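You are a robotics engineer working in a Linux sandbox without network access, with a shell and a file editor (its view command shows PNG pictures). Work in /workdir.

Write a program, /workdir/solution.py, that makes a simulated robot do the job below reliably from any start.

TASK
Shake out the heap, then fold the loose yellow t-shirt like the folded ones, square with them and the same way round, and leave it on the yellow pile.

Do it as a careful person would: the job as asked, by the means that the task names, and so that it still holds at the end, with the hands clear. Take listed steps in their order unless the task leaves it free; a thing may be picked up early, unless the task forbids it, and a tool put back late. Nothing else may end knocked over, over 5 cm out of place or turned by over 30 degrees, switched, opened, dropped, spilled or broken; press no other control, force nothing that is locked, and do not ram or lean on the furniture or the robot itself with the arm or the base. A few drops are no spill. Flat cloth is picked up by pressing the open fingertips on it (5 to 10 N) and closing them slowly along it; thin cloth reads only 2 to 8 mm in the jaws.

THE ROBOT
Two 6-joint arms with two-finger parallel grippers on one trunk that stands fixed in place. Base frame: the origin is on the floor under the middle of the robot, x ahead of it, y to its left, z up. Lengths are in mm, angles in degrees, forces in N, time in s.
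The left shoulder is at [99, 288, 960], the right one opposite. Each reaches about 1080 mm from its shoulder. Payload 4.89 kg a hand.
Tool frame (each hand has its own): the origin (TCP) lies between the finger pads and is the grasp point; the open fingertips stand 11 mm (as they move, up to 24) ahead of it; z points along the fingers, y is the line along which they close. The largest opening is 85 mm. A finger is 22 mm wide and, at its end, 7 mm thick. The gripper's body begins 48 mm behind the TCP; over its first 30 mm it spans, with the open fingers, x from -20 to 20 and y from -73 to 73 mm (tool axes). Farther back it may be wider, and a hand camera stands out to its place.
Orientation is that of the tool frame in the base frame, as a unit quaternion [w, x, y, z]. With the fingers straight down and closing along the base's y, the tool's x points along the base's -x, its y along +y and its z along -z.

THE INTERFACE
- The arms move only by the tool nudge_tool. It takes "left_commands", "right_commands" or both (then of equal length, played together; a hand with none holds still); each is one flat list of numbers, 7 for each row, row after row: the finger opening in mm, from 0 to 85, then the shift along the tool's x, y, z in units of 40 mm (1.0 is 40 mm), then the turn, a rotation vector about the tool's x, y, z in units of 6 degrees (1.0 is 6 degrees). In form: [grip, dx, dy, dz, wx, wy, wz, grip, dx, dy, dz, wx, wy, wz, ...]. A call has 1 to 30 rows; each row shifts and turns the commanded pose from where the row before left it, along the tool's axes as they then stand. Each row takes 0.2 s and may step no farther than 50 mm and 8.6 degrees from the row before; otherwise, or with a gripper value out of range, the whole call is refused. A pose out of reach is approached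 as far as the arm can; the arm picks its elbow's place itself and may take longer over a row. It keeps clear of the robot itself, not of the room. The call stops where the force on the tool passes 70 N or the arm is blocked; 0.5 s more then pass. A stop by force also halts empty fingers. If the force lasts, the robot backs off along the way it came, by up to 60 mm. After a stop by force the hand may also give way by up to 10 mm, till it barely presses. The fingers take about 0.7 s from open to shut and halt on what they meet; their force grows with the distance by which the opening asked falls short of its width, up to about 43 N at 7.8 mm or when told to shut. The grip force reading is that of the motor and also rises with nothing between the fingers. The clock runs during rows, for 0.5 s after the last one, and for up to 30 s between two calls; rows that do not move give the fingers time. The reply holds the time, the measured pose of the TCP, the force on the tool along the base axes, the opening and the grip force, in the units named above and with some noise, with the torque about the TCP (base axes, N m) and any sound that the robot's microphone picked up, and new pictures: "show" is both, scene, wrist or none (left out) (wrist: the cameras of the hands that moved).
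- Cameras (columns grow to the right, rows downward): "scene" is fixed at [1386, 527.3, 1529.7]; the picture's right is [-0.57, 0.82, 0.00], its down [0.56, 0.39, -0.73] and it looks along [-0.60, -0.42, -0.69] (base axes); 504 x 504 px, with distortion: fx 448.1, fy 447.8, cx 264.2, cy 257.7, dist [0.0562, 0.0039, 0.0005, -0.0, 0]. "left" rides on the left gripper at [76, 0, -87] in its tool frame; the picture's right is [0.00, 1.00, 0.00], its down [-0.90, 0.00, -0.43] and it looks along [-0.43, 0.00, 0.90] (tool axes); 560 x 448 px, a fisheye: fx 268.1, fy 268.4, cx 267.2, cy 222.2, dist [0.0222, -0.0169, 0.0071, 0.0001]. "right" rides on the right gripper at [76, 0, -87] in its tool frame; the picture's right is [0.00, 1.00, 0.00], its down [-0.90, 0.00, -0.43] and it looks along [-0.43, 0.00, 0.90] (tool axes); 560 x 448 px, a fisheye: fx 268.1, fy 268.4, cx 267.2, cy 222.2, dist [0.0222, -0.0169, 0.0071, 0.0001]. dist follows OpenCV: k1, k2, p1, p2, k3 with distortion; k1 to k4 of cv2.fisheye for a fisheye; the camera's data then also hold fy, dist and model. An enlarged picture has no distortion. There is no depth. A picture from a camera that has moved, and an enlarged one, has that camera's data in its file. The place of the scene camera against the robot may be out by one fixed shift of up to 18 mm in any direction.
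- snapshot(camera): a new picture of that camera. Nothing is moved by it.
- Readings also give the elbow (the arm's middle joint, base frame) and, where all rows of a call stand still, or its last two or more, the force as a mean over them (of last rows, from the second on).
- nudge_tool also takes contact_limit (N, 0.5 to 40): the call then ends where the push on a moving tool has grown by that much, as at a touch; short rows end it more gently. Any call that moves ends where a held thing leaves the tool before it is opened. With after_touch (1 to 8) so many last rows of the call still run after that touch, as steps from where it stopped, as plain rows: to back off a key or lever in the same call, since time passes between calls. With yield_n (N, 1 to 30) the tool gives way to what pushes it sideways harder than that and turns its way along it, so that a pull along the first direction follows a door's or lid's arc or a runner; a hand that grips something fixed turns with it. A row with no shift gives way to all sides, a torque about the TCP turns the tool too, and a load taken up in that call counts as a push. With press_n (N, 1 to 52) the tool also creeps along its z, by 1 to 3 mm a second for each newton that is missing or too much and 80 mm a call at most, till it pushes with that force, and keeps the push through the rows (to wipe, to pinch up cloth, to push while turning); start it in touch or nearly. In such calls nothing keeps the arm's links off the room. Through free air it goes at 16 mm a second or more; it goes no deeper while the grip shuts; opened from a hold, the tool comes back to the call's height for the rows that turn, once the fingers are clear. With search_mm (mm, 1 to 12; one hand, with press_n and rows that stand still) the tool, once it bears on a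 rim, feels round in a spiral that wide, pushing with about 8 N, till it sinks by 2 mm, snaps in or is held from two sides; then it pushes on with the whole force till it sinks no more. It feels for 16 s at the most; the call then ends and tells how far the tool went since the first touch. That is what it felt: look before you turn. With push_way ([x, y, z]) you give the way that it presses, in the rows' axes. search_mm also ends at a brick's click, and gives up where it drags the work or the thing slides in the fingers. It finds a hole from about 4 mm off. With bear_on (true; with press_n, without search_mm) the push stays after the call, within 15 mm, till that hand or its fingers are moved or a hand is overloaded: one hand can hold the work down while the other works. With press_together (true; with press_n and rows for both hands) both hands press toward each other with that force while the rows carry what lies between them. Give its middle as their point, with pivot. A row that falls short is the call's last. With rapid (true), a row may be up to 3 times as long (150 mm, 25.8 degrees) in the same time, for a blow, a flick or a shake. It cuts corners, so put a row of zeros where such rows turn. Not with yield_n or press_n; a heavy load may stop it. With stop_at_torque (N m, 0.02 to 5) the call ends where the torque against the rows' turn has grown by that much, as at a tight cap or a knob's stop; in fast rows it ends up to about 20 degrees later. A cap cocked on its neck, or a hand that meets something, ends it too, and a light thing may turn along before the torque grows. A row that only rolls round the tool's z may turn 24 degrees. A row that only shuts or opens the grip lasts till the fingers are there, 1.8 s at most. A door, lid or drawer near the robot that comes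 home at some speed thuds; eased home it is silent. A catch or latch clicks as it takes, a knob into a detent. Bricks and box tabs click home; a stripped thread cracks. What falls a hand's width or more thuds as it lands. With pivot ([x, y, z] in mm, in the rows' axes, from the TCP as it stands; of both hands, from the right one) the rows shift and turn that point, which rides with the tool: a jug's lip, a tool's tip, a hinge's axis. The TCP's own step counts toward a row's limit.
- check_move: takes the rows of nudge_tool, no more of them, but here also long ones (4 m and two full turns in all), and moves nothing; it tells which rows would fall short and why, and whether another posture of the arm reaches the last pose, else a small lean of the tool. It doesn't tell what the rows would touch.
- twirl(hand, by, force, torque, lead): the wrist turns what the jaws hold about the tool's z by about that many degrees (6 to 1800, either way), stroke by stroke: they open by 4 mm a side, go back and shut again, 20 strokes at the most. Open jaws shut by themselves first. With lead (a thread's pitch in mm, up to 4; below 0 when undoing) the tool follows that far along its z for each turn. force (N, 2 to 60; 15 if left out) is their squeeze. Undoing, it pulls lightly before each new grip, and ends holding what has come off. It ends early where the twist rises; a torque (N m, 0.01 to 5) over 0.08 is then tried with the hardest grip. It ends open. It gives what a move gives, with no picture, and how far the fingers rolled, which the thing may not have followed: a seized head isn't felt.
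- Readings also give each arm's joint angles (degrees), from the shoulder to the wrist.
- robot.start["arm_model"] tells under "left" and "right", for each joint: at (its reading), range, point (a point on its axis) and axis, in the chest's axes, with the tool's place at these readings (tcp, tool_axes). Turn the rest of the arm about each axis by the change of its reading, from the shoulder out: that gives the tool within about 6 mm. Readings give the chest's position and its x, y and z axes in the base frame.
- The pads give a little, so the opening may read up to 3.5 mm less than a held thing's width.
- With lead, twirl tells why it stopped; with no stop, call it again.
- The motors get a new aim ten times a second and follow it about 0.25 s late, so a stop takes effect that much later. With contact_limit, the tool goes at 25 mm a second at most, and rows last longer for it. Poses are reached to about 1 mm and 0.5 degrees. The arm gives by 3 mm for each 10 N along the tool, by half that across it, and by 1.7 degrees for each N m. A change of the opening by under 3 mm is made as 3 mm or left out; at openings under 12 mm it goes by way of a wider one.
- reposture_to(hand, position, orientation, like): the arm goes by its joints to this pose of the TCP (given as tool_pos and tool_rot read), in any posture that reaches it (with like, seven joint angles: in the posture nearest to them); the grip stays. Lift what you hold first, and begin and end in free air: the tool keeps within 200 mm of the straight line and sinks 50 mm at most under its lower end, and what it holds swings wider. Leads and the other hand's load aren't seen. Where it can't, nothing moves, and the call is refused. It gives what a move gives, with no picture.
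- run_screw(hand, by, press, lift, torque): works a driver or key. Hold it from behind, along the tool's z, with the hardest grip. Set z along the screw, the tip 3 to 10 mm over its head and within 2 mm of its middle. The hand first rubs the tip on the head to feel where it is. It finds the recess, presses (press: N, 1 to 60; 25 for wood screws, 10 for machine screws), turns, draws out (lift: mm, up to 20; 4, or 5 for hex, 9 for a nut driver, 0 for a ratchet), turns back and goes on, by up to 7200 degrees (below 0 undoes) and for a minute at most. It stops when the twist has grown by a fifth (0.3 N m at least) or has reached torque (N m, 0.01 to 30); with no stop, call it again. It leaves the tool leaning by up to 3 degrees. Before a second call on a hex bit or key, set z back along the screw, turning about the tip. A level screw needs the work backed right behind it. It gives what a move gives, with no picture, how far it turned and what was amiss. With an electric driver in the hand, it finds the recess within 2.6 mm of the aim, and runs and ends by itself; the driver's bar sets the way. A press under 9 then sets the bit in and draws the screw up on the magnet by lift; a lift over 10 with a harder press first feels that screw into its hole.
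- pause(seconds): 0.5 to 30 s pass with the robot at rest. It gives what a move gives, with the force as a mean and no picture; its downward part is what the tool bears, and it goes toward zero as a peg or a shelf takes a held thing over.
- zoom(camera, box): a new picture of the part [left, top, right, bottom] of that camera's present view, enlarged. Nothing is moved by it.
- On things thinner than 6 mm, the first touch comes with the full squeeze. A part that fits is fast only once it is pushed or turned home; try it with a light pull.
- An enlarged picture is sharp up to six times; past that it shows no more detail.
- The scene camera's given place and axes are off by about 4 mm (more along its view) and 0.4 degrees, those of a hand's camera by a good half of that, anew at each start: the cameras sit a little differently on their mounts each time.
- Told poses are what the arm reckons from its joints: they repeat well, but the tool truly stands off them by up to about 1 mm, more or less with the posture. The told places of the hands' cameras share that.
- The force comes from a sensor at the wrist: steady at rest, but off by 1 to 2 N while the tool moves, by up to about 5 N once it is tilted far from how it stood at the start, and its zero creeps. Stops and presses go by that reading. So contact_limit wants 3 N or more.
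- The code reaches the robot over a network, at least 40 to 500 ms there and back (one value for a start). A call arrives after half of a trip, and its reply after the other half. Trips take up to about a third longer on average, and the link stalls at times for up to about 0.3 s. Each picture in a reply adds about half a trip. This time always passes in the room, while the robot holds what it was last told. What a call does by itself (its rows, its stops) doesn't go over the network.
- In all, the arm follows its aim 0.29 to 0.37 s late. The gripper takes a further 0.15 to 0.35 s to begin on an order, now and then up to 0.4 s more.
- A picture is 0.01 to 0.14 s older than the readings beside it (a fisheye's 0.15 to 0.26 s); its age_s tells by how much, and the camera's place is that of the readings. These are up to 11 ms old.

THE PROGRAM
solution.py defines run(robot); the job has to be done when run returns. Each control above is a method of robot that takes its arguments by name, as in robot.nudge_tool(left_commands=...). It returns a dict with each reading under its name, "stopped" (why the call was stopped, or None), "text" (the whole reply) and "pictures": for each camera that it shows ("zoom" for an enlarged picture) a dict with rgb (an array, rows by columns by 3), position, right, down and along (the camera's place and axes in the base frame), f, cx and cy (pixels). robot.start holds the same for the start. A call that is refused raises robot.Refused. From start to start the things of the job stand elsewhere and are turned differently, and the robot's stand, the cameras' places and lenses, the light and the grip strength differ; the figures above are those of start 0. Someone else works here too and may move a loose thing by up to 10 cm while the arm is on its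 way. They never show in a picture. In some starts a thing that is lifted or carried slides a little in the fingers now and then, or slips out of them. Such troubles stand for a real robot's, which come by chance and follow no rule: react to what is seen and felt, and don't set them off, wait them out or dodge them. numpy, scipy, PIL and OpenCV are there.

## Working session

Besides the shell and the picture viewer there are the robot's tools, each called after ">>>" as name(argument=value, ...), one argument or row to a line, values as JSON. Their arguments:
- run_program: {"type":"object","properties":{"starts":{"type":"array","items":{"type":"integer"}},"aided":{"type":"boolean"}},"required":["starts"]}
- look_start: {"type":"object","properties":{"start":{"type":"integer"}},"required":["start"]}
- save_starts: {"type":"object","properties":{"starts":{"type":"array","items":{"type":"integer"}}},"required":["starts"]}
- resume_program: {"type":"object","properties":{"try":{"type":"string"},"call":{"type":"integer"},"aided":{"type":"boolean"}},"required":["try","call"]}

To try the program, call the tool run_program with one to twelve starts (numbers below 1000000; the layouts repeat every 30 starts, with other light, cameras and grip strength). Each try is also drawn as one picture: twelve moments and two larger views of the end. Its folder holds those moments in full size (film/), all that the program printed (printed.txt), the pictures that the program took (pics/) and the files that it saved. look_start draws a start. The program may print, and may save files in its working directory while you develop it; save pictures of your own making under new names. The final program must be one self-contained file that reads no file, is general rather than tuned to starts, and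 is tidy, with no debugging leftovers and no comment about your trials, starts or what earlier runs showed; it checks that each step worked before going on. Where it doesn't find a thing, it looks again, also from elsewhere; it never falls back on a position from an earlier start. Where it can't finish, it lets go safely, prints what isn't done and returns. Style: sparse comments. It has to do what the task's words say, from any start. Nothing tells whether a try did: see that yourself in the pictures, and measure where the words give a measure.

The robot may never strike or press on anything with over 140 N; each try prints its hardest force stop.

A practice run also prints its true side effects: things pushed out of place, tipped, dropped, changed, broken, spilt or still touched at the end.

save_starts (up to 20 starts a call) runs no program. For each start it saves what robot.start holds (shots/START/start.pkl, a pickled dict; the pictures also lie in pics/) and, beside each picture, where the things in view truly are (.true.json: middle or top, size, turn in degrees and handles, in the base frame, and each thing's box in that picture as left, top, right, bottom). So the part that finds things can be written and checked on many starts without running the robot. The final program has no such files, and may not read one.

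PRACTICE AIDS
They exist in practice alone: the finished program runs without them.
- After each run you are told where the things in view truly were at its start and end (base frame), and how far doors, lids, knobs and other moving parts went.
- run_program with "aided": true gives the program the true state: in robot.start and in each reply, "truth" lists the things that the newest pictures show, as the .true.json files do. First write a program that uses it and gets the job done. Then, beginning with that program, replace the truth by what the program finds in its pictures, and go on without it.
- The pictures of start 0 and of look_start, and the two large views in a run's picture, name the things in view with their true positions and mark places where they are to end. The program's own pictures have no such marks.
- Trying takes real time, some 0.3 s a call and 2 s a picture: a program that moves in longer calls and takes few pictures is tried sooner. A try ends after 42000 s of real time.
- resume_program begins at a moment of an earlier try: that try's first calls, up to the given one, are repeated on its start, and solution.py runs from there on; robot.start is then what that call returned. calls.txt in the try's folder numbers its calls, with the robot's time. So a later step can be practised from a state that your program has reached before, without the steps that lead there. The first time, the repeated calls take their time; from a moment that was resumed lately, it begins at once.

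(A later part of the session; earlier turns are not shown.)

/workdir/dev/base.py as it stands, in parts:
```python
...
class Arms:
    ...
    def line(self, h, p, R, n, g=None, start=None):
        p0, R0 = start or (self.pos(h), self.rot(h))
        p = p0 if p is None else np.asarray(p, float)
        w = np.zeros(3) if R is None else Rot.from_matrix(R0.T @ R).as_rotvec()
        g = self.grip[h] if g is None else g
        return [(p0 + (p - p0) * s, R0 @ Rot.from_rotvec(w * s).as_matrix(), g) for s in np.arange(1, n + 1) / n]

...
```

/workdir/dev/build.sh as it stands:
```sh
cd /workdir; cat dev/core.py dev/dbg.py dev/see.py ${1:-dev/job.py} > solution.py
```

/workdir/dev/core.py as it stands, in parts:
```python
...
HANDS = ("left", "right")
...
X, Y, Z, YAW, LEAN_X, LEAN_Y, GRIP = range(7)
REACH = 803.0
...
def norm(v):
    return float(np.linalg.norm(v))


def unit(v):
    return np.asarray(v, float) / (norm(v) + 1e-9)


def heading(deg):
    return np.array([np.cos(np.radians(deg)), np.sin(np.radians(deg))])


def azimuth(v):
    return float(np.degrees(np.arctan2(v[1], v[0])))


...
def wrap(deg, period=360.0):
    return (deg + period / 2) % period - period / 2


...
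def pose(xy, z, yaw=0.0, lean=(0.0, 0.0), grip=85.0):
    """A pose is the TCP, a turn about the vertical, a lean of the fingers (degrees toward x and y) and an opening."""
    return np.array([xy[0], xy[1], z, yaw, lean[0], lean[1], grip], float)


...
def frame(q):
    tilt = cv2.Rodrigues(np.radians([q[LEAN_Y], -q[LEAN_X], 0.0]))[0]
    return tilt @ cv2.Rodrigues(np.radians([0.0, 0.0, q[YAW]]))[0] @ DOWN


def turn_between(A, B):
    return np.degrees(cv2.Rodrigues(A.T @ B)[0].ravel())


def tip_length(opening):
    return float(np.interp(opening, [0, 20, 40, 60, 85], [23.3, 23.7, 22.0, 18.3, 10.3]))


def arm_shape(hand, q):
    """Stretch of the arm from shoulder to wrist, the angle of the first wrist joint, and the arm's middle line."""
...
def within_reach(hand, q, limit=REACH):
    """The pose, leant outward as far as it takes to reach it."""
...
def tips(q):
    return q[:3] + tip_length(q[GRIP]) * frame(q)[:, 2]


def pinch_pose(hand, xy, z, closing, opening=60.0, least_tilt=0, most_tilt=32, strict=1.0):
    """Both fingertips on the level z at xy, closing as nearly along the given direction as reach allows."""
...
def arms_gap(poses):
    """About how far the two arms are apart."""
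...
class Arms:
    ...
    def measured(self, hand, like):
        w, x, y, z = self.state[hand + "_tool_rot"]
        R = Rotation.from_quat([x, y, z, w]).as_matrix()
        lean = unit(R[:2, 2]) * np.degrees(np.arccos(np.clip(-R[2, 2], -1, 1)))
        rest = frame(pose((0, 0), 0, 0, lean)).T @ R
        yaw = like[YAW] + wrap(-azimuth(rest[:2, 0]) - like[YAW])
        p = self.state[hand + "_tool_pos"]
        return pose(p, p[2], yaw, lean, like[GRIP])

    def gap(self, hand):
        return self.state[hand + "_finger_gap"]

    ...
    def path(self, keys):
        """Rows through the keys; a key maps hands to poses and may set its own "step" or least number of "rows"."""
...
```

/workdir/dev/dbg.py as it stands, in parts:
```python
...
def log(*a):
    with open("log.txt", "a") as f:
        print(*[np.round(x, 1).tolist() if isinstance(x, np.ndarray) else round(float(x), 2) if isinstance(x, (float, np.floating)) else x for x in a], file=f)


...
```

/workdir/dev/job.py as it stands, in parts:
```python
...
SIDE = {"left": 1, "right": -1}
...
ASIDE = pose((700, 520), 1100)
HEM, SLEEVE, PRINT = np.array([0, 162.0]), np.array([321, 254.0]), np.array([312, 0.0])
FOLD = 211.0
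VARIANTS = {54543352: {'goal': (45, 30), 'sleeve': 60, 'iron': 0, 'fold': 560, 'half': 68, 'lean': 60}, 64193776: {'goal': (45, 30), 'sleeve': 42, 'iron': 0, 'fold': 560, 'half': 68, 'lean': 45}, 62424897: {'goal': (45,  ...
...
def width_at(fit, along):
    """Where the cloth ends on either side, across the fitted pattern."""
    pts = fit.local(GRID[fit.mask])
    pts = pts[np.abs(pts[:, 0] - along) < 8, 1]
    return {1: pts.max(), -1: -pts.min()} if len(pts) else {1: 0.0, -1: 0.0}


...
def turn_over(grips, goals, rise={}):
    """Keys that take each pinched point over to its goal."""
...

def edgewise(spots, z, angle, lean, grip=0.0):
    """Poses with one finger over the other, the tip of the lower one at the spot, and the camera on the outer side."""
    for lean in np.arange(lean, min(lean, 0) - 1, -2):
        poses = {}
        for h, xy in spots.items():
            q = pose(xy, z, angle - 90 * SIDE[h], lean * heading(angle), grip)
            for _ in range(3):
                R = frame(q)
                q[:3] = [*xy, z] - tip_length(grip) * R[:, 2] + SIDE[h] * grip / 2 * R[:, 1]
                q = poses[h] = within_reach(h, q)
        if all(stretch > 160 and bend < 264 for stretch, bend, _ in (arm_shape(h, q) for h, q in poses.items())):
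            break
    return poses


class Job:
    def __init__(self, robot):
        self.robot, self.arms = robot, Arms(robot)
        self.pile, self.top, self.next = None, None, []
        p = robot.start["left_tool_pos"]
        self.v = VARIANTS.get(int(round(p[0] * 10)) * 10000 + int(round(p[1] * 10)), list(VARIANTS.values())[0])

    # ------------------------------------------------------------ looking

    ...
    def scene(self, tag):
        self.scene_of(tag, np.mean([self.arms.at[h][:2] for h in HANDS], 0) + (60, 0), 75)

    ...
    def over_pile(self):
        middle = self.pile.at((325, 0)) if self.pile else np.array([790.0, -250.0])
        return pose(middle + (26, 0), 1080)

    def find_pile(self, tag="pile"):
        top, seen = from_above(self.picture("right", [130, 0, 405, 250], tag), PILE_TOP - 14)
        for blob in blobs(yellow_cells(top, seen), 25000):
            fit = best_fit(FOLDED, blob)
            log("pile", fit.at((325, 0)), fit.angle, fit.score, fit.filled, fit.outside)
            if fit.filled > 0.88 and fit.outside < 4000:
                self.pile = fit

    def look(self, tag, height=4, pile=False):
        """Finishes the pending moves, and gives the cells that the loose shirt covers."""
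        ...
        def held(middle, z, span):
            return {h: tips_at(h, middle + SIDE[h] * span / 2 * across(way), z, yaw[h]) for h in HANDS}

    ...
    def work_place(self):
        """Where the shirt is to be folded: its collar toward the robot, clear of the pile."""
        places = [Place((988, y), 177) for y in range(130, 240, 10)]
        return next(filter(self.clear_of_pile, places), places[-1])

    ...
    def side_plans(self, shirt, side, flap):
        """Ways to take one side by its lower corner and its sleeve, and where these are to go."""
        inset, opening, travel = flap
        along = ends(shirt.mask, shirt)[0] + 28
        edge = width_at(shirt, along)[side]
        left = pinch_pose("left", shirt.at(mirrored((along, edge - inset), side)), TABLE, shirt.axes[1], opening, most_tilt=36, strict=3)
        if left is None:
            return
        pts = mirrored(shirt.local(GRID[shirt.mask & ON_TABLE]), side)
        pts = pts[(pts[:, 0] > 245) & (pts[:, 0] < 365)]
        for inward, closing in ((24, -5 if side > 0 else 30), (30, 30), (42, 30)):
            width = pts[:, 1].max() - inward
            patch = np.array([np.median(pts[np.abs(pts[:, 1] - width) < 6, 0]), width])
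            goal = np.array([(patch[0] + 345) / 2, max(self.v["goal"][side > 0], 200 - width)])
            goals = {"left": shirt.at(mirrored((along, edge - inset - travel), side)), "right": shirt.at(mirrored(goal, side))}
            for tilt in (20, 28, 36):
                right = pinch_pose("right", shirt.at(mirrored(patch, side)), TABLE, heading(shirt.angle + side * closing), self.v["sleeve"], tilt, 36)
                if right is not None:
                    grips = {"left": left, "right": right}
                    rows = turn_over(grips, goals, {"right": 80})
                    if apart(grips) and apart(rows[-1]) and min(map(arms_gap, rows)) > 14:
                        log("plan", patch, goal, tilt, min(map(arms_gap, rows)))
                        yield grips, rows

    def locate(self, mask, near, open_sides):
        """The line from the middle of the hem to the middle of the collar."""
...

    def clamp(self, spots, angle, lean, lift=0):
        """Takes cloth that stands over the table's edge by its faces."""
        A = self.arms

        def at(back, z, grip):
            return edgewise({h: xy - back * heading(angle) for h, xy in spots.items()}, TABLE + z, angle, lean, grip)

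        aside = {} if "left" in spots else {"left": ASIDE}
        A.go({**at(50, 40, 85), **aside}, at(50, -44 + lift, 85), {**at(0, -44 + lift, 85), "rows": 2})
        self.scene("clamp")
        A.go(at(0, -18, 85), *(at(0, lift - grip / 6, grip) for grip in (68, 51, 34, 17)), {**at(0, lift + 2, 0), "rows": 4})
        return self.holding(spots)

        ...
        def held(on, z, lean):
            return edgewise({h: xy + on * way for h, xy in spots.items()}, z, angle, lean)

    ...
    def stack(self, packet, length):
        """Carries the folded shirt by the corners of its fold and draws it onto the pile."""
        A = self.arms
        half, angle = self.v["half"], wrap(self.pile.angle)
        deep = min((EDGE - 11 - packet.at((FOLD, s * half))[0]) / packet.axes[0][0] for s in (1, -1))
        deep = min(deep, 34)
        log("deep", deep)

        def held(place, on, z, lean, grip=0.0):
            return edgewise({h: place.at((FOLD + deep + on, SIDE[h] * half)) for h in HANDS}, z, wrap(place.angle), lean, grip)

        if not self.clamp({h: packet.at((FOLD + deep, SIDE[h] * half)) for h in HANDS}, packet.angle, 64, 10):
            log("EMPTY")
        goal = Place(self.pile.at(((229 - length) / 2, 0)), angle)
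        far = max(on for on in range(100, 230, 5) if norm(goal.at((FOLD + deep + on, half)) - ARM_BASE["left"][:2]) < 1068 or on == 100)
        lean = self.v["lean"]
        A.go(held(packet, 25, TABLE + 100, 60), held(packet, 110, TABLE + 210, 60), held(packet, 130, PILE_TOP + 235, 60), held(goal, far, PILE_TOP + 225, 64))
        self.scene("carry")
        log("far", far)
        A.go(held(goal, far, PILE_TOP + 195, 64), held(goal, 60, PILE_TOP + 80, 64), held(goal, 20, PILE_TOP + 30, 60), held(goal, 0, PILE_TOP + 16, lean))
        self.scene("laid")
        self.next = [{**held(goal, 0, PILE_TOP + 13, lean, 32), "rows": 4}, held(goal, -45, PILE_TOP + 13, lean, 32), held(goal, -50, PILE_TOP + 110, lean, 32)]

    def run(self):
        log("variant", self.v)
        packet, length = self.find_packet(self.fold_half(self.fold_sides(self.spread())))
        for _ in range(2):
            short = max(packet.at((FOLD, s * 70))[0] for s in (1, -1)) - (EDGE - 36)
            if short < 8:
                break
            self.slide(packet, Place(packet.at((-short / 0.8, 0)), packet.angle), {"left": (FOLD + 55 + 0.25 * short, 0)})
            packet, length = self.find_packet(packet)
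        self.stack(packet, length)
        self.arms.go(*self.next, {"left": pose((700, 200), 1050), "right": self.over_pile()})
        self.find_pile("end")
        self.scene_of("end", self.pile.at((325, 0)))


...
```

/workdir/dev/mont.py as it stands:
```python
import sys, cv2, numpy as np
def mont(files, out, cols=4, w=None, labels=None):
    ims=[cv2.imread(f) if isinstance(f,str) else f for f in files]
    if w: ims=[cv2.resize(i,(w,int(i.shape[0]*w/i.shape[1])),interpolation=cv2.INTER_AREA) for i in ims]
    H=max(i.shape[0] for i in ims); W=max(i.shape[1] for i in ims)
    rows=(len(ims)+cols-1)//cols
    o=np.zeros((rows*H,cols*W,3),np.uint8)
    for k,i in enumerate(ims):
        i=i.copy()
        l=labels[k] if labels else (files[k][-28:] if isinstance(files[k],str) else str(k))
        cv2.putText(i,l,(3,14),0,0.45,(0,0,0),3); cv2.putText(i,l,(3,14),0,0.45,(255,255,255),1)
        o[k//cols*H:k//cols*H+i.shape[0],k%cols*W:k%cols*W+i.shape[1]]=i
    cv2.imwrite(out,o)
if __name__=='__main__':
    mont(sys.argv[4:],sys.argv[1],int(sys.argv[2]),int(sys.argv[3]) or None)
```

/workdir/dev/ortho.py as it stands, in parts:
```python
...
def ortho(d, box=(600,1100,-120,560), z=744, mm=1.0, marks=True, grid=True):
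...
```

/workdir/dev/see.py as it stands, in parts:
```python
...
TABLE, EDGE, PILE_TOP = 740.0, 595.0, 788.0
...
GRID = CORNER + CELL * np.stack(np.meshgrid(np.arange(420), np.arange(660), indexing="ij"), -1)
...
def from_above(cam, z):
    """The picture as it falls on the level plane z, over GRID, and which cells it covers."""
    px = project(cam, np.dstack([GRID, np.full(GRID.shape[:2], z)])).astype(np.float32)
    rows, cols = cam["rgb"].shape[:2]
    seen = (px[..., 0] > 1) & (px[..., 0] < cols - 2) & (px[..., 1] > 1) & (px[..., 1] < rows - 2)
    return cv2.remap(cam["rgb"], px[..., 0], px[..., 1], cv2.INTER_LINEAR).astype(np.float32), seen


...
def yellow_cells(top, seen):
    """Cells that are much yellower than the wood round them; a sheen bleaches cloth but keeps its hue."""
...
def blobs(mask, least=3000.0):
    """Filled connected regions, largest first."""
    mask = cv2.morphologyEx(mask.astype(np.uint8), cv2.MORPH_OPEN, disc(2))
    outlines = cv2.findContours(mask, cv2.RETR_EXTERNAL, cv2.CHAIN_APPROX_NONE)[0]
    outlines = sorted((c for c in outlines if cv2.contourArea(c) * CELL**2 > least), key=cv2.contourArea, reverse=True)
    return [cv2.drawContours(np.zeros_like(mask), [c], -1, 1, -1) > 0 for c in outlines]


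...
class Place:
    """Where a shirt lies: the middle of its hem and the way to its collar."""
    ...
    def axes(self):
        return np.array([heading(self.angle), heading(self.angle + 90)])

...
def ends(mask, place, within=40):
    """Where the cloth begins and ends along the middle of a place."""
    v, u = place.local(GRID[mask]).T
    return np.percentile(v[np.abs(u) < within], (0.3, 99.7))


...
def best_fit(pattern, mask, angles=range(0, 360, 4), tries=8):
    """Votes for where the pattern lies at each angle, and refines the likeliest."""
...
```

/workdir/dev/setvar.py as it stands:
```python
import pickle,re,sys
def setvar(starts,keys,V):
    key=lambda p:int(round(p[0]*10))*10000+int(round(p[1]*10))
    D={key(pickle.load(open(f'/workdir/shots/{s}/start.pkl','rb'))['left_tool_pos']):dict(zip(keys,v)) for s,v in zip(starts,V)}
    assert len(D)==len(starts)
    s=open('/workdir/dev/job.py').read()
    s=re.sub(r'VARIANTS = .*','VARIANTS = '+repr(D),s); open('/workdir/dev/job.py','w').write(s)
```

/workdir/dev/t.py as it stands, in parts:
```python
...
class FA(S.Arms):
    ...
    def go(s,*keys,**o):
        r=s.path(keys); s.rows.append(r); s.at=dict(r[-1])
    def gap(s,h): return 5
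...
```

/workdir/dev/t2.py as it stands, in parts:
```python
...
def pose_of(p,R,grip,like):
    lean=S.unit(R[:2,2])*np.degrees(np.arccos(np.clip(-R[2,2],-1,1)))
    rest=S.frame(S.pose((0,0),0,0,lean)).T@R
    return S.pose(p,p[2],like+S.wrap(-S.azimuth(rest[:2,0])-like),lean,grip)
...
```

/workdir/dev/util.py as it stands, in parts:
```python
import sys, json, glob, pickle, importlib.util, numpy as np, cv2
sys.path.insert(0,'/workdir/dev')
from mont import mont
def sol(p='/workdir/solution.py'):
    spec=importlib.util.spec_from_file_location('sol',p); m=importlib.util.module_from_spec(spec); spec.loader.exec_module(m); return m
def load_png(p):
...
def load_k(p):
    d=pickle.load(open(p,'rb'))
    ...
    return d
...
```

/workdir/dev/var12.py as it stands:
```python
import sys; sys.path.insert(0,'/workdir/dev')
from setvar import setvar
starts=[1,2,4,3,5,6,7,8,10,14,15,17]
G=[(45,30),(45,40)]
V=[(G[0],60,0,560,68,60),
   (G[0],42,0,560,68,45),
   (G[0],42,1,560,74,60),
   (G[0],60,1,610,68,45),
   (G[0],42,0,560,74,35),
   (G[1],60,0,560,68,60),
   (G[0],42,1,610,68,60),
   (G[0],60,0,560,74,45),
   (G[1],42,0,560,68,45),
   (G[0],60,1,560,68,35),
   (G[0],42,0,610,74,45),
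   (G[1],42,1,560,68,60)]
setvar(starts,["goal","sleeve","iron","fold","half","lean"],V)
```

```bash
cd /workdir; python - <<'E'
s=open('dev/core.py').read()
s=s.replace('''def turn_between(A, B):''','''def pose_of(position, R, like):
    """The pose with these tool axes, its turn and its opening like those of another."""
    lean = unit(R[:2, 2]) * np.degrees(np.arccos(np.clip(-R[2, 2], -1, 1)))
    rest = frame(pose((0, 0), 0, 0, lean)).T @ R
    return pose(position, position[2], like[YAW] + wrap(-azimuth(rest[:2, 0]) - like[YAW]), lean, like[GRIP])


def turn_between(A, B):''')
a=s.index("        R = Rotation.from_quat"); b=s.index("    def gap(self")
s=s[:a]+'''        return pose_of(self.state[hand + "_tool_pos"], Rotation.from_quat([x, y, z, w]).as_matrix(), like)

'''+s[b:]
open('dev/core.py','w').write(s)
s=open('dev/job.py').read()
a=s.index("def edgewise"); b=s.index("class Job")
s=s[:a]+'''def edgewise(spots, z, angle, lean, grip=0.0, toe=(0, 0)):
    """Poses with one finger over the other, the tip of the lower one at the spot, and the camera on the outer side."""
    for lean in np.arange(lean, min(lean, 0) - 1, -2):
        poses = {}
        for h, inward in zip(HANDS, toe):
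            q = pose(spots[h], z, angle - 90 * SIDE[h], lean * heading(angle), grip)
            q = pose_of(q[:3], frame(q) @ cv2.Rodrigues(np.radians([0.0, -inward, 0.0]))[0], q)
            for _ in range(3):
                R = frame(q)
                q[:3] = [*spots[h], z] - tip_length(grip) * R[:, 2] + SIDE[h] * grip / 2 * R[:, 1]
                q = poses[h] = within_reach(h, q)
        if all(stretch > 160 and bend < 264 for stretch, bend, _ in (arm_shape(h, q) for h, q in poses.items())):
            break
    return poses


'''+s[b:]
s=s.replace("def clamp(self, spots, angle, lean, lift=0):","def clamp(self, spots, angle, lean, lift=0, toe=(0, 0)):").replace("TABLE + z, angle, lean, grip)\n\n        aside = {} if \"left\" in spots else {\"left\": ASIDE}\n        A.go({**at(50, 40, 85), **aside}, ","TABLE + z, angle, lean, grip, toe)\n\n        A.go(at(50, 40, 85), ")
s=s.replace("z, wrap(place.angle), lean, grip)","z, wrap(place.angle), lean, grip, TOE)").replace("packet.angle, 64, 10):","packet.angle, 58, 10, TOE):")
s=s.replace("FOLD = 211.0","FOLD, TOE = 211.0, (25, 10)")
a=s.index("        far = max(on for on"); b=s.index("        self.scene(\"laid\")")
s=s[:a]+'''        slant = np.interp(angle, (0, 20), (74, 60))
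        far = max(on for on in range(120, 225, 5) if on == 120 or arm_shape("left", held(goal, on, PILE_TOP + 210, slant)["left"])[0] < REACH - 6)
        lean = self.v["lean"]
        A.go(held(packet, 25, TABLE + 100, 58), held(packet, 110, TABLE + 210, 58), held(packet, 130, PILE_TOP + 230, 58), held(goal, far, PILE_TOP + 220, slant))
        self.scene("carry")
        log("far", far)
        A.go(held(goal, far, PILE_TOP + 190, slant), held(goal, 60, PILE_TOP + 80, 64), held(goal, 20, PILE_TOP + 30, 60), held(goal, 0, PILE_TOP + 16, lean))
'''+s[b:]
s=s.replace("(EDGE - 11 - packet.at","(EDGE - 13 - packet.at")
open('dev/job.py','w').write(s)
E
sed -i 's/560,68/558,62/; s/560,74/558,70/; s/610,68/610,62/; s/610,74/610,70/' dev/var12.py; python dev/var12.py; sed -i 's/EDGE - 36/EDGE - 39/' dev/job.py; sh dev/build.sh; sed -i 's/half=68/half=62/' dev/t.py; python dev/t.py
```

```text
0 -17 n17 gap 63 s0.56 b244 st782 tw46 sp122-124 | n9 gap 64 s0.36 b225 st782 tw46 sp123-124 | n8 gap 63 s0.36 b206 st598 tw38 sp123-124 [ 52. -32.]
1 10 n16 gap 62 s0.71 b237 st697 tw44 sp122-124 | n10 gap 64 s0.48 b230 st695 tw44 sp123-123 | n8 gap 63 s0.43 b208 st577 tw38 sp123-124 [ 49. -37.]
2 -13 n20 gap 62 s0.64 b245 st794 tw46 sp122-124 | n9 gap 64 s0.20 b233 st794 tw46 sp123-124 | n8 gap 63 s0.20 b213 st632 tw38 sp123-124 [ 55. -28.]
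3 -9 n16 gap 64 s0.56 b244 st753 tw46 sp123-124 | n9 gap 64 s0.21 b228 st753 tw46 sp123-124 | n8 gap 63 s0.22 b209 st581 tw38 sp123-124 [ 52. -32.]
4 8 n17 gap 63 s0.64 b242 st737 tw44 sp123-124 | n10 gap 64 s0.55 b230 st736 tw44 sp123-124 | n8 gap 63 s0.49 b206 st619 tw38 sp123-124 [ 52. -32.]
5 -18 n19 gap 63 s0.76 b232 st784 tw46 sp123-124 | n9 gap 64 s0.29 b234 st784 tw46 sp123-124 | n8 gap 63 s0.30 b214 st605 tw38 sp123-124 [ 49. -37.]
6 16 n18 gap 62 s0.59 b248 st796 tw42 sp123-124 | n9 gap 64 s0.68 b210 st794 tw43 sp123-124 | n8 gap 63 s0.59 b188 st711 tw38 sp123-124 [ 55. -28.]
7 27 n17 gap 58 s0.65 b242 st775 tw42 sp119-124 | n10 gap 64 s0.77 b199 st772 tw43 sp123-124 | n8 gap 63 s0.65 b176 st708 tw38 sp123-124 [ 52. -32.]
8 33 n17 gap 56 s0.71 b239 st722 tw42 sp117-124 | n10 gap 64 s0.78 b197 st719 tw43 sp123-124 | n8 gap 63 s0.66 b174 st672 tw38 sp123-124 [ 52. -32.]
9 7 n16 gap 62 s0.64 b239 st760 tw44 sp122-124 | n10 gap 64 s0.41 b223 st759 tw44 sp123-124 | n8 gap 63 s0.38 b203 st626 tw38 sp123-124 [ 49. -37.]
10 -20 n19 gap 61 s0.56 b247 st794 tw46 sp121-124 | n9 gap 64 s0.36 b227 st794 tw46 sp123-124 | n8 gap 63 s0.36 b208 st639 tw38 sp123-124 [ 55. -28.]
11 -22 n20 gap 61 s0.71 b239 st795 tw46 sp122-124 | n9 gap 64 s0.35 b233 st795 tw46 sp123-124 | n8 gap 63 s0.35 b213 st631 tw38 sp123-124 [ 52. -32.]
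12 17 n17 gap 61 s0.57 b244 st779 tw42 sp122-124 | n10 gap 64 s0.68 b213 st777 tw43 sp123-124 | n8 gap 63 s0.59 b190 st685 tw38 sp123-124 [ 52. -32.]
13 -3 n18 gap 64 s0.71 b237 st794 tw46 sp123-124 | n9 gap 64 s0.30 b229 st794 tw46 sp123-124 | n8 gap 63 s0.28 b208 st654 tw38 sp123-124 [ 49. -37.]
14 -2 n19 gap 64 s0.64 b245 st786 tw46 sp123-124 | n9 gap 64 s0.37 b232 st786 tw46 sp123-124 | n8 gap 63 s0.34 b211 st640 tw38 sp123-124 [ 55. -28.]
15 33 n16 gap 56 s0.69 b244 st740 tw42 sp117-124 | n10 gap 64 s0.80 b195 st737 tw43 sp123-124 | n8 gap 63 s0.67 b172 st693 tw38 sp123-124 [ 52. -32.]
16 16 n17 gap 61 s0.64 b242 st764 tw42 sp122-124 | n10 gap 64 s0.63 b216 st762 tw43 sp123-124 | n8 gap 63 s0.55 b193 st661 tw38 sp123-124 [ 52. -32.]
17 -14 n19 gap 64 s0.76 b232 st792 tw46 sp123-124 | n9 gap 64 s0.22 b231 st792 tw46 sp123-123 | n8 gap 63 s0.22 b212 st647 tw38 sp123-124 [ 49. -37.]
18 13 n16 gap 63 s0.47 b248 st697 tw43 sp123-124 | n10 gap 64 s0.53 b227 st695 tw43 sp123-124 | n8 gap 63 s0.47 b204 st585 tw38 sp123-124 [ 55. -28.]
19 -10 n17 gap 63 s0.64 b242 st731 tw46 sp123-124 | n9 gap 64 s0.22 b232 st731 tw46 sp123-124 | n8 gap 63 s0.22 b212 st559 tw38 sp123-124 [ 52. -32.]
```

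```bash
cd /workdir; cat > dev/t3.py <<'E'
import sys; sys.path.insert(0,'/workdir/dev')
from util import *
from ortho import ortho
S=sol(); out=[]; S.log=lambda *a: out.append(a)
fs=[(1,5),(2,5),(3,5),(6,6),(7,6),(8,5),(10,5),(10,7),(16,8),(4,5),(5,5),(15,5)]
ims=[]
J=S.Job.__new__(S.Job); J.v=dict(goal=(45,30),sleeve=42)
for s,k in fs:
    f=glob.glob(f'runs/015_start{s}/k{k:02d}_*.pkl')[0]
    d=load_k(f)
    top,seen=S.from_above(d['cam'],744)
    m=S.blobs(S.yellow_cells(top,seen)&(S.GRID[...,1]>-130)&(S.GRID[...,0]>525))[0]
    fit=S.best_fit(S.SHIRT,m)
    sh=J.locate(m,fit,{1,-1})
    im,P=ortho(d,(550,1060,-110,440),mm=1.25,grid=False)
    for u in (93,0,-93): cv2.line(im,P(sh.at((0,u))),P(sh.at((424,u))),(0,128,0),1)
    for side in (1,-1):
        g,rows=next(J.side_plans(sh,side,(12,42,88)),(None,None))
        print(s,k,side,None if g is None else [np.round(x).tolist() for x in out[-1][1:]],'hem x %d'%sh.origin[0],round(sh.angle),[w for a in (60,120,180) for w in np.round(list(S.width_at(fit,a).values())).tolist()] if side>0 else '')
        if g:
            for h,q in g.items():
                t=S.tips(q); y=S.frame(q)[:,1]*q[6]/2
                cv2.line(im,P(t-y),P(t+y),(255,0,0),2); cv2.arrowedLine(im,P(t),P(S.tips(rows[-1][h])),(255,0,255),1)
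    ims.append(im)
mont(ims,'view/a.png',4,None,['s%d k%d'%x for x in fs])
E
python dev/t3.py; FLAT=995,150,177,-1 timeout 500 python dev/mock.py 15 1 2>&1 | tail; grep -v "call\|^      T" mockrun/1/log.txt | cut -c1-200 | tail -30
```

```text
1 5 1 [[306.0, 222.0], [326.0, 30.0], 20, 51.0] hem x 959 174 [163.0, 163.0, 164.0, 161.0, 164.0, 161.0]
1 5 -1 [[323.0, 180.0], [334.0, 45.0], 28, 20.0] hem x 959 174 
2 5 1 None hem x 1026 178 [161.0, 161.0, 162.0, 160.0, 159.0, 159.0]
2 5 -1 [[279.0, 170.0], [312.0, 45.0], 20, 56.0] hem x 1026 178 
3 5 1 [[313.0, 191.0], [329.0, 30.0], 20, 53.0] hem x 961 176 [159.0, 158.0, 159.0, 160.0, 160.0, 158.0]
3 5 -1 [[280.0, 172.0], [313.0, 45.0], 20, 48.0] hem x 961 176 
6 6 1 [[276.0, 177.0], [310.0, 30.0], 36, 23.0] hem x 1047 -176 [159.0, 160.0, 160.0, 161.0, 160.0, 162.0]
6 6 -1 [[314.0, 209.0], [330.0, 45.0], 20, 63.0] hem x 1047 -176 
7 6 1 [[315.0, 228.0], [330.0, 30.0], 20, 43.0] hem x 967 175 [158.0, 159.0, 158.0, 154.0, 161.0, 153.0]
7 6 -1 [[298.0, 171.0], [322.0, 45.0], 20, 28.0] hem x 967 175 
8 5 1 [[310.0, 214.0], [328.0, 30.0], 28, 19.0] hem x 1011 174 [163.0, 163.0, 162.0, 162.0, 162.0, 161.0]
8 5 -1 [[294.0, 183.0], [319.0, 45.0], 20, 73.0] hem x 1011 174 
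10 5 1 None hem x 1027 175 [159.0, 156.0, 159.0, 159.0, 160.0, 160.0]
10 5 -1 [[317.0, 163.0], [331.0, 45.0], 20, 62.0] hem x 1027 175 
10 7 1 None hem x 1016 -179 [158.0, 162.0, 161.0, 161.0, 159.0, 161.0]
10 7 -1 [[312.0, 174.0], [328.0, 45.0], 20, 63.0] hem x 1016 -179 
16 8 1 [[312.0, 175.0], [329.0, 30.0], 28, 15.0] hem x 1002 177 [160.0, 148.0, 159.0, 155.0, 154.0, 156.0]
16 8 -1 [[317.0, 220.0], [331.0, 45.0], 20, 40.0] hem x 1002 177 
4 5 1 [[311.0, 226.0], [328.0, 30.0], 36, 25.0] hem x 1012 176 [166.0, 162.0, 164.0, 162.0, 160.0, 164.0]
4 5 -1 [[299.0, 198.0], [322.0, 45.0], 20, 79.0] hem x 1012 176 
5 5 1 None hem x 1017 177 [162.0, 163.0, 161.0, 162.0, 160.0, 159.0]
5 5 -1 [[317.0, 213.0], [331.0, 45.0], 20, 53.0] hem x 1017 177 
15 5 1 [[320.0, 221.0], [332.0, 30.0], 36, 26.0] hem x 1006 175 [163.0, 164.0, 162.0, 161.0, 162.0, 161.0]
15 5 -1 [[320.0, 203.0], [333.0, 45.0], 20, 30.0] hem x 1006 175 
not done: the sides would not lie straight
sim 71 s, 21 calls, real 8
PIC 1 pile t=2.7 ([[1004, 315, 742], [986, -15, 742], [661, -87, 742], [688, 420, 742]], [572.0, 172.0, 742.0], 0, np.float64(742.0))
pile [808.8, -228.7] 32.16 598.36 1.0 2076.0
pile [863.5, 63.0] 176.67 79.49 0.51 10852.0
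PIC 2 spread t=3.1 ([[1004, 315, 742], [986, -15, 742], [661, -87, 742], [688, 420, 742]], [572.0, 172.0, 742.0], 0, np.float64(742.0))
fit [996.5, 149.8] 176.98 988.64 1.0 3680.0 sleeves [253.1, 253.7] print 0.0 last None
body [167.1, 167.4, 166.4, 168.5, 167.5, 167.1]
collar [571.1, 172.0] 0.94
shirt [994.5, 150.0] 177.03 fit [996.5, 149.5] 176.95 997.05 hem -1.58 [[166, 167], [167, 167], [167, 166], [246, 248], [176, 181]]
plan [306.9, 229.0] [325.9, 30.0] 28 19.66
pinch left [951.4, -2.0, 764.0, -3.0, 24.0, -1.2, 42.0] right [674.8, -72.8, 764.0, 82.0, 3.9, 27.7, 42.0]
PIC 3 side t=16.0 ([[1002, 310, 742], [991, 112, 742], [670, 104, 742], [683, 410, 742]], [620.0, 160.0, 742.0], 0, np.float64(763.0))
collar [599.9, 198.1] 0.52
shirt [1020.9, 147.9] 173.2 fit [997.7, 150.1] 178.38 657.62 hem 24.34 [[109, 157], [115, 156], [123, 148], [132, 193], [136, 212]]
plan [338.4, 196.6] [341.7, 45.0] 20 43.42
pinch left [983.3, 300.7, 762.9, -6.8, 7.9, -0.9, 42.0] right [701.3, 374.0, 763.9, 53.2, 19.2, 25.6, 42.0]
PIC 4 strip t=29.7 ([[973, 183, 742], [992, 117, 742], [673, 104, 742], [675, 183, 742]], [621.0, 160.0, 742.0], 0, np.float64(763.0))
strip [1018.8, 145.3] 174.26 99.74 125.16 out [272.6, -124.1] 6.23 short 53.94
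slide [1018.8, 145.3] 174.26 [950.0, 152.2] 174.26
PIC 5 strip t=38.6 ([[973, 183, 742], [992, 117, 742], [672, 104, 742], [675, 183, 742]], [621.0, 160.0, 742.0], 0, np.float64(763.0))
strip [1018.9, 145.0] 174.06 99.51 126.29 out [250.8, -121.8] 4.86 short 54.14
slide [1018.9, 145.0] 174.06 [949.8, 152.1] 174.06
PIC 6 strip t=47.5 ([[1001, 269, 742], [992, 117, 742], [673, 104, 742], [676, 183, 742]], [621.0, 160.0, 742.0], 0, np.float64(763.0))
strip [1018.6, 169.2] 178.7 120.77 120.44 out [299.4, -122.0] 1.51 short 51.67
slide [1018.6, 169.2] 178.7 [952.3, 170.7] 178.7
PIC 7 strip t=56.4 ([[1001, 269, 742], [992, 117, 742], [672, 105, 742], [676, 183, 742]], [621.0, 160.0, 742.0], 0, np.float64(763.0))
strip [1018.6, 169.0] 178.58 120.7 120.45 out [237.6, 122.9] 2.35 short 51.7
slide [1018.6, 169.0] 178.58 [952.3, 170.6] 178.58
PIC 8 strip t=65.3 ([[1001, 269, 742], [992, 117, 742], [672, 105, 742], [676, 183, 742]], [621.0, 160.0, 742.0], 0, np.float64(763.0))
strip [1018.6, 169.0] 178.58 120.7 120.45 out [237.6, 122.9] 2.34 short 51.7
slide [1018.6, 169.0] 178.58 [952.3, 170.6] 178.58
```

View /workdir/view/a.png

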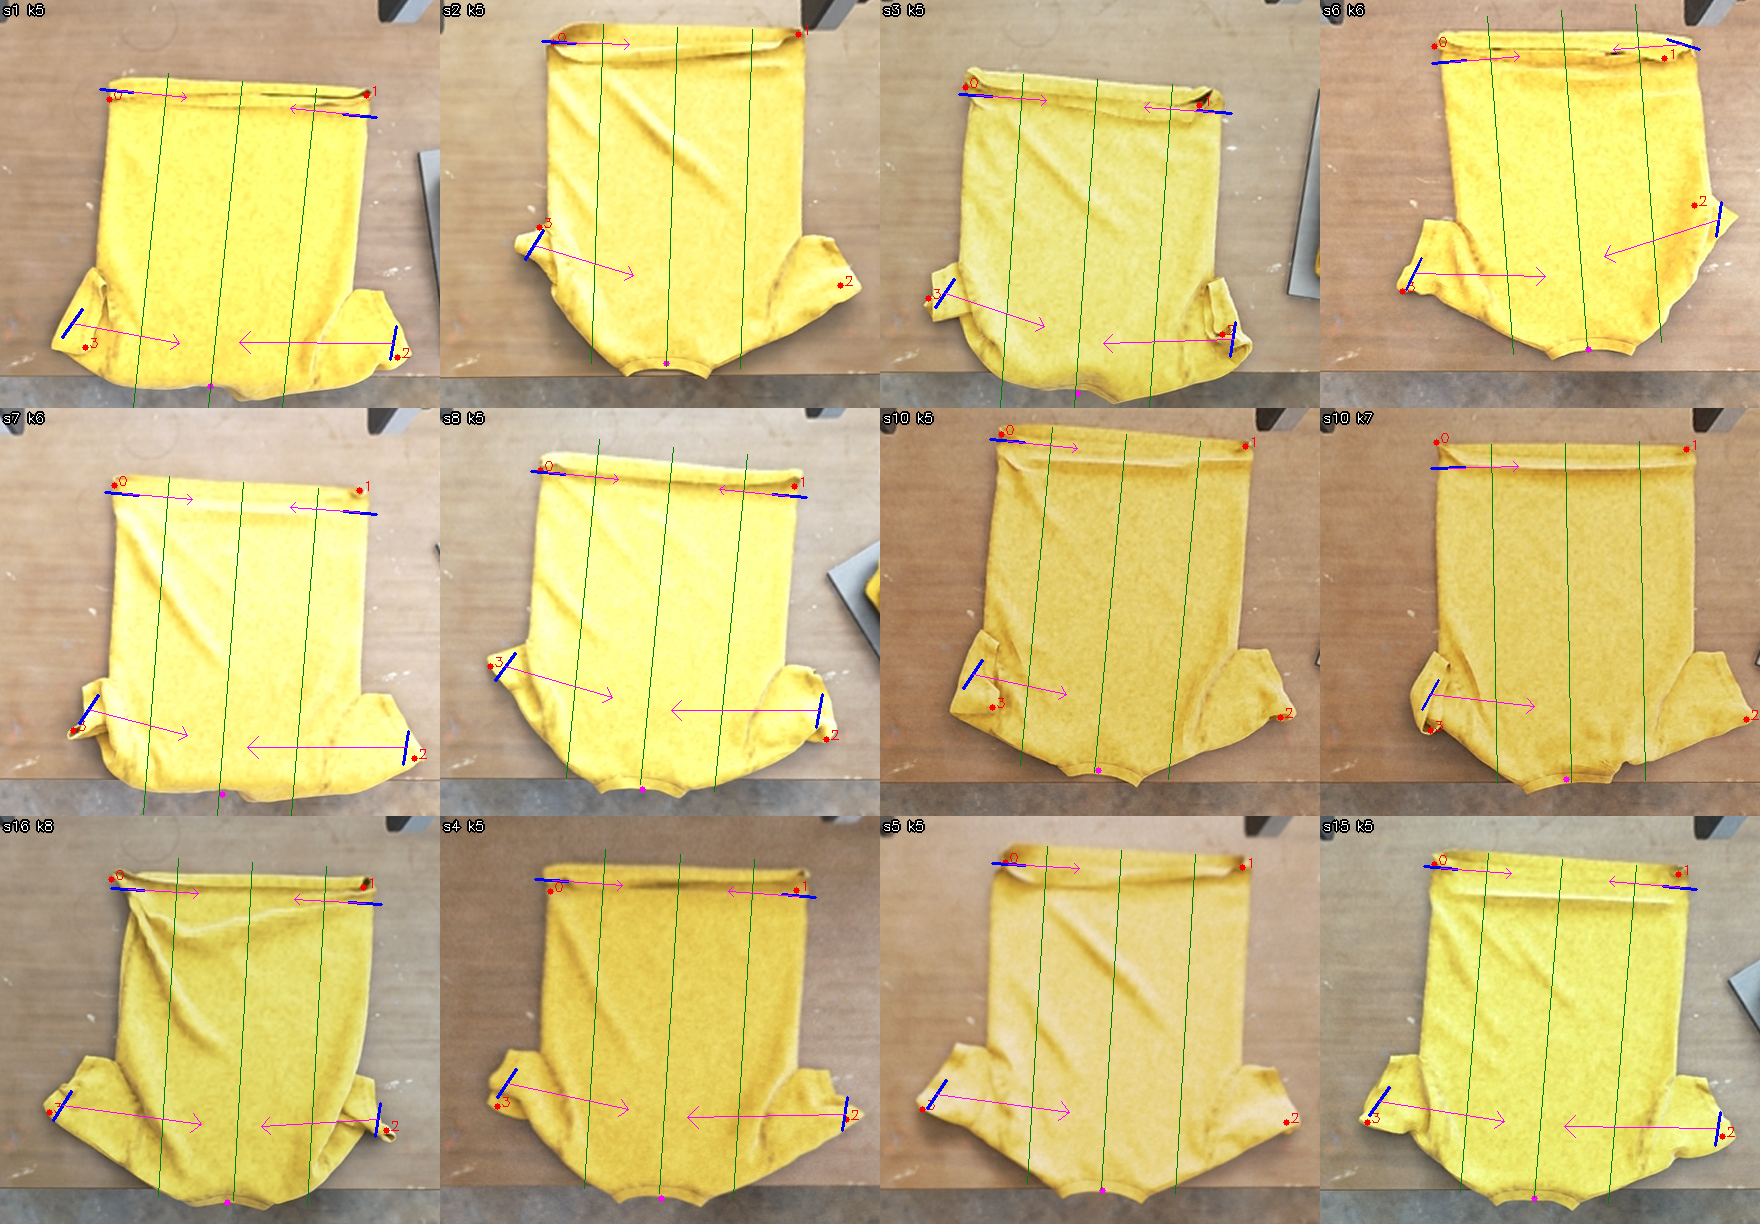

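```bash
cd /workdir; cat > dev/t4.py <<'E'
import sys; sys.path.insert(0,'/workdir/dev')
from util import *
S=sol()
for hx in (990,1010,1030):
  for y in (130,170,210):
    sh=S.Place((hx,y),177); res=[]
    for swap in (0,1):
      best=[]
      for along in (28,48):
        hh,hs=("left","right") if not swap else ("right","left")
        a=S.pinch_pose(hh,sh.at((along,150)),740,sh.axes[1],42,most_tilt=36,strict=3)
        if a is None: best.append(None); continue
        gs=[]
        for closing in (-35,-5,30):
          for tilt in (20,28,36,44):
            b=S.pinch_pose(hs,sh.at((312,226)),740,S.heading(177+closing),42,tilt,44)
            if b is None: continue
            g={hh:a,hs:b}; rows=S.turn_over(g,{hh:sh.at((along,62)),hs:sh.at((328,30))},{hs:80})
            gs.append((round(min(min(map(S.arms_gap,rows)),*(S.arms_gap({h:q+z*S.UP for h,q in r.items()}) for r in (g,rows[-1]) for z in (0,70)))),closing,tilt,round(b[3])))
        best.append((round(a[3]),round(S.norm(a[4:6])),max(gs),max(x for x in gs if x[2]<=36)))
      res.append(best)
    print(hx,y,res[0],'\n     swap',res[1])
E
python dev/t4.py
```

```text
990 130 [(-3, 24, (65, -35, 44, 52), (54, -35, 36, 52)), (-3, 20, (68, -35, 44, 52), (58, -35, 36, 52))] 
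     swap [(-3, 20, (55, 30, 44, -63), (45, 30, 36, -63)), (-3, 16, (65, 30, 44, -63), (54, 30, 36, -63))]
990 170 [(-3, 20, (80, -35, 44, 52), (70, -35, 36, 52)), (-3, 16, (83, -35, 44, 52), (73, -35, 36, 52))] 
     swap [(-3, 28, (28, 30, 44, -63), (18, 30, 36, -63)), (-3, 20, (43, 30, 44, -63), (33, 30, 36, -63))]
990 210 [(-3, 16, (96, -35, 44, 52), (86, -35, 36, 52)), (-3, 12, (99, -35, 44, 52), (89, -35, 36, 52))] 
     swap [(-3, 36, (-3, 30, 44, -63), (-13, 30, 36, -63)), (-3, 28, (15, 30, 44, -63), (5, 30, 36, -63))]
1010 130 [(-3, 32, (30, -35, 44, 52), (20, -35, 36, 52)), (-3, 24, (50, -35, 44, 52), (40, -35, 36, 52))] 
     swap [(-3, 28, (27, 30, 44, -63), (17, 30, 36, -63)), (-3, 20, (41, 30, 44, -63), (31, 30, 36, -63))]
1010 170 [(-3, 24, (62, -35, 44, 52), (52, -35, 36, 52)), (-3, 20, (65, -35, 44, 52), (55, -35, 36, 52))] 
     swap [(-3, 32, (5, 30, 44, -63), (-5, 30, 36, -63)), (-3, 28, (14, 30, 44, -63), (4, 30, 36, -63))]
1010 210 [(-3, 20, (77, -35, 44, 52), (68, -35, 36, 52)), (-3, 16, (81, -35, 44, 52), (71, -35, 36, 52))] 
     swap [(12, 36, (17, 30, 44, -63), (7, 30, 36, -63)), (-3, 36, (-18, 30, 44, -63), (-28, 30, 36, -63))]
1030 130 [(-11, 36, (23, -35, 44, 52), (13, -35, 36, 52)), (-3, 32, (16, -35, 44, 52), (5, -35, 36, 52))] 
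     swap [(-3, 32, (4, 30, 44, -63), (-6, 30, 36, -63)), (-3, 28, (13, 30, 44, -63), (3, 30, 36, -63))]
1030 170 [(-3, 32, (27, -35, 44, 52), (17, -35, 36, 52)), (-3, 24, (48, -35, 44, 52), (37, -35, 36, 52))] 
     swap [(12, 36, (16, 30, 44, -63), (6, 30, 36, -63)), (-3, 36, (-17, 30, 44, -63), (-28, 30, 36, -63))]
1030 210 [(-3, 24, (59, -35, 44, 52), (49, -35, 36, 52)), (-3, 20, (63, -35, 44, 52), (53, -35, 36, 52))] 
     swap [None, (12, 36, (5, 30, 44, -63), (-6, 30, 36, -63))]
```

```bash
cd /workdir; python - <<'E'
s=open('dev/job.py').read()
s=s.replace('''        for inward, closing in ((24, -5 if side > 0 else 30), (30, 30), (42, 30)):''','''        for inward, closing in ((26, self.v["closing"]), (26, -35), (42, -35)) if side > 0 else ((26, 30), (42, 30), (56, 30)):''')
s=s.replace('''max(self.v["goal"][side > 0], 200 - width)''','''max(30 if closing == -5 else 42, 200 - width)''')
s=s.replace("for y in range(130, 240, 10)]","for y in range(150, 240, 10)]")
s=s.replace('''        along = ends(shirt.mask, shirt)[0] + 28
''','''        along = max(ends(shirt.mask, shirt)[0] + 28, (shirt.origin[0] - 990) * (side > 0))
''')
open('dev/job.py','w').write(s)
s=open('dev/var12.py').read()
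s=s.replace("G=[(45,30),(45,40)]","G=[-35,-5]").replace('"goal"','"closing"')
s=s.replace("(G[0],42,0,558,62,45)","(G[1],42,0,558,62,45)").replace("(G[0],42,0,610,70,45)","(G[1],42,0,610,70,45)")
open('dev/var12.py','w').write(s)
E
python dev/var12.py; cat dev/var12.py; sh dev/build.sh; sed -i 's/goal=(45,30)/closing=-35/' dev/t3.py; python dev/t3.py | cut -c1-80
cat > dev/dry_tail.py <<'E'
def run(robot):
    log("wall", time.time())
    J = Job(robot); A = J.arms
    J.look("x", pile=True)
    k = int(abs(robot.start["left_tool_pos"][0] * 10)) % 3
    y, ang = [(150, -3), (190, -8), (215, 2)][k]
    log("CASE", y, ang, J.v)
    try:
        J.stack(Place(np.array([558, y]) - 211 * heading(ang), ang), 229)
        A.go(*J.next, {"left": pose((700, 200), 1050), "right": J.over_pile()})
        J.find_pile("end")
    except Trouble as e:
        log("TROUBLE", e)
    log("wall", time.time())
E
(cat dev/job.py; echo; cat dev/dry_tail.py) > dev/dry.py; sh dev/build.sh dev/dry.py
```

```text
import sys; sys.path.insert(0,'/workdir/dev')
from setvar import setvar
starts=[1,2,4,3,5,6,7,8,10,14,15,17]
G=[-35,-5]
V=[(G[0],60,0,558,62,60),
   (G[1],42,0,558,62,45),
   (G[0],42,1,558,70,60),
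   (G[0],60,1,610,62,45),
   (G[0],42,0,558,70,35),
   (G[1],60,0,558,62,60),
   (G[0],42,1,610,62,60),
   (G[0],60,0,558,70,45),
   (G[1],42,0,558,62,45),
   (G[0],60,1,558,62,35),
   (G[1],42,0,610,70,45),
   (G[1],42,1,558,62,60)]
setvar(starts,["closing","sleeve","iron","fold","half","lean"],V)
1 5 1 [[305.0, 220.0], [325.0, 42.0], 20, 78.0] hem x 959 174 [163.0, 163.0, 164
1 5 -1 [[321.0, 178.0], [333.0, 42.0], 28, 22.0] hem x 959 174 
2 5 1 [[307.0, 216.0], [326.0, 42.0], 36, 18.0] hem x 1026 178 [161.0, 161.0, 16
2 5 -1 [[279.0, 168.0], [312.0, 42.0], 20, 56.0] hem x 1026 178 
3 5 1 [[311.0, 189.0], [328.0, 42.0], 20, 79.0] hem x 961 176 [159.0, 158.0, 159
3 5 -1 [[280.0, 170.0], [312.0, 42.0], 20, 49.0] hem x 961 176 
6 6 1 None hem x 1047 -176 [159.0, 160.0, 160.0, 161.0, 160.0, 162.0]
6 6 -1 [[313.0, 207.0], [329.0, 42.0], 20, 62.0] hem x 1047 -176 
7 6 1 [[313.0, 226.0], [329.0, 42.0], 20, 69.0] hem x 967 175 [158.0, 159.0, 158
7 6 -1 [[298.0, 169.0], [321.0, 42.0], 20, 30.0] hem x 967 175 
8 5 1 [[309.0, 212.0], [327.0, 42.0], 20, 28.0] hem x 1011 174 [163.0, 163.0, 16
8 5 -1 [[295.0, 181.0], [320.0, 42.0], 20, 74.0] hem x 1011 174 
10 5 1 [[308.0, 218.0], [327.0, 42.0], 28, 21.0] hem x 1027 175 [159.0, 156.0, 1
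10 5 -1 [[314.0, 161.0], [330.0, 42.0], 20, 61.0] hem x 1027 175 
10 7 1 [[328.0, 208.0], [337.0, 42.0], 28, 20.0] hem x 1016 -179 [158.0, 162.0, 
10 7 -1 [[310.0, 172.0], [327.0, 42.0], 20, 65.0] hem x 1016 -179 
16 8 1 [[308.0, 173.0], [326.0, 42.0], 20, 17.0] hem x 1002 177 [160.0, 148.0, 1
16 8 -1 [[317.0, 218.0], [331.0, 42.0], 20, 41.0] hem x 1002 177 
4 5 1 [[311.0, 224.0], [328.0, 42.0], 20, 19.0] hem x 1012 176 [166.0, 162.0, 16
4 5 -1 [[298.0, 196.0], [322.0, 42.0], 20, 80.0] hem x 1012 176 
5 5 1 [[309.0, 217.0], [327.0, 42.0], 36, 24.0] hem x 1017 177 [162.0, 163.0, 16
5 5 -1 [[316.0, 211.0], [331.0, 42.0], 20, 55.0] hem x 1017 177 
15 5 1 [[319.0, 219.0], [332.0, 42.0], 20, 23.0] hem x 1006 175 [163.0, 164.0, 1
15 5 -1 [[318.0, 201.0], [332.0, 42.0], 20, 33.0] hem x 1006 175 
```

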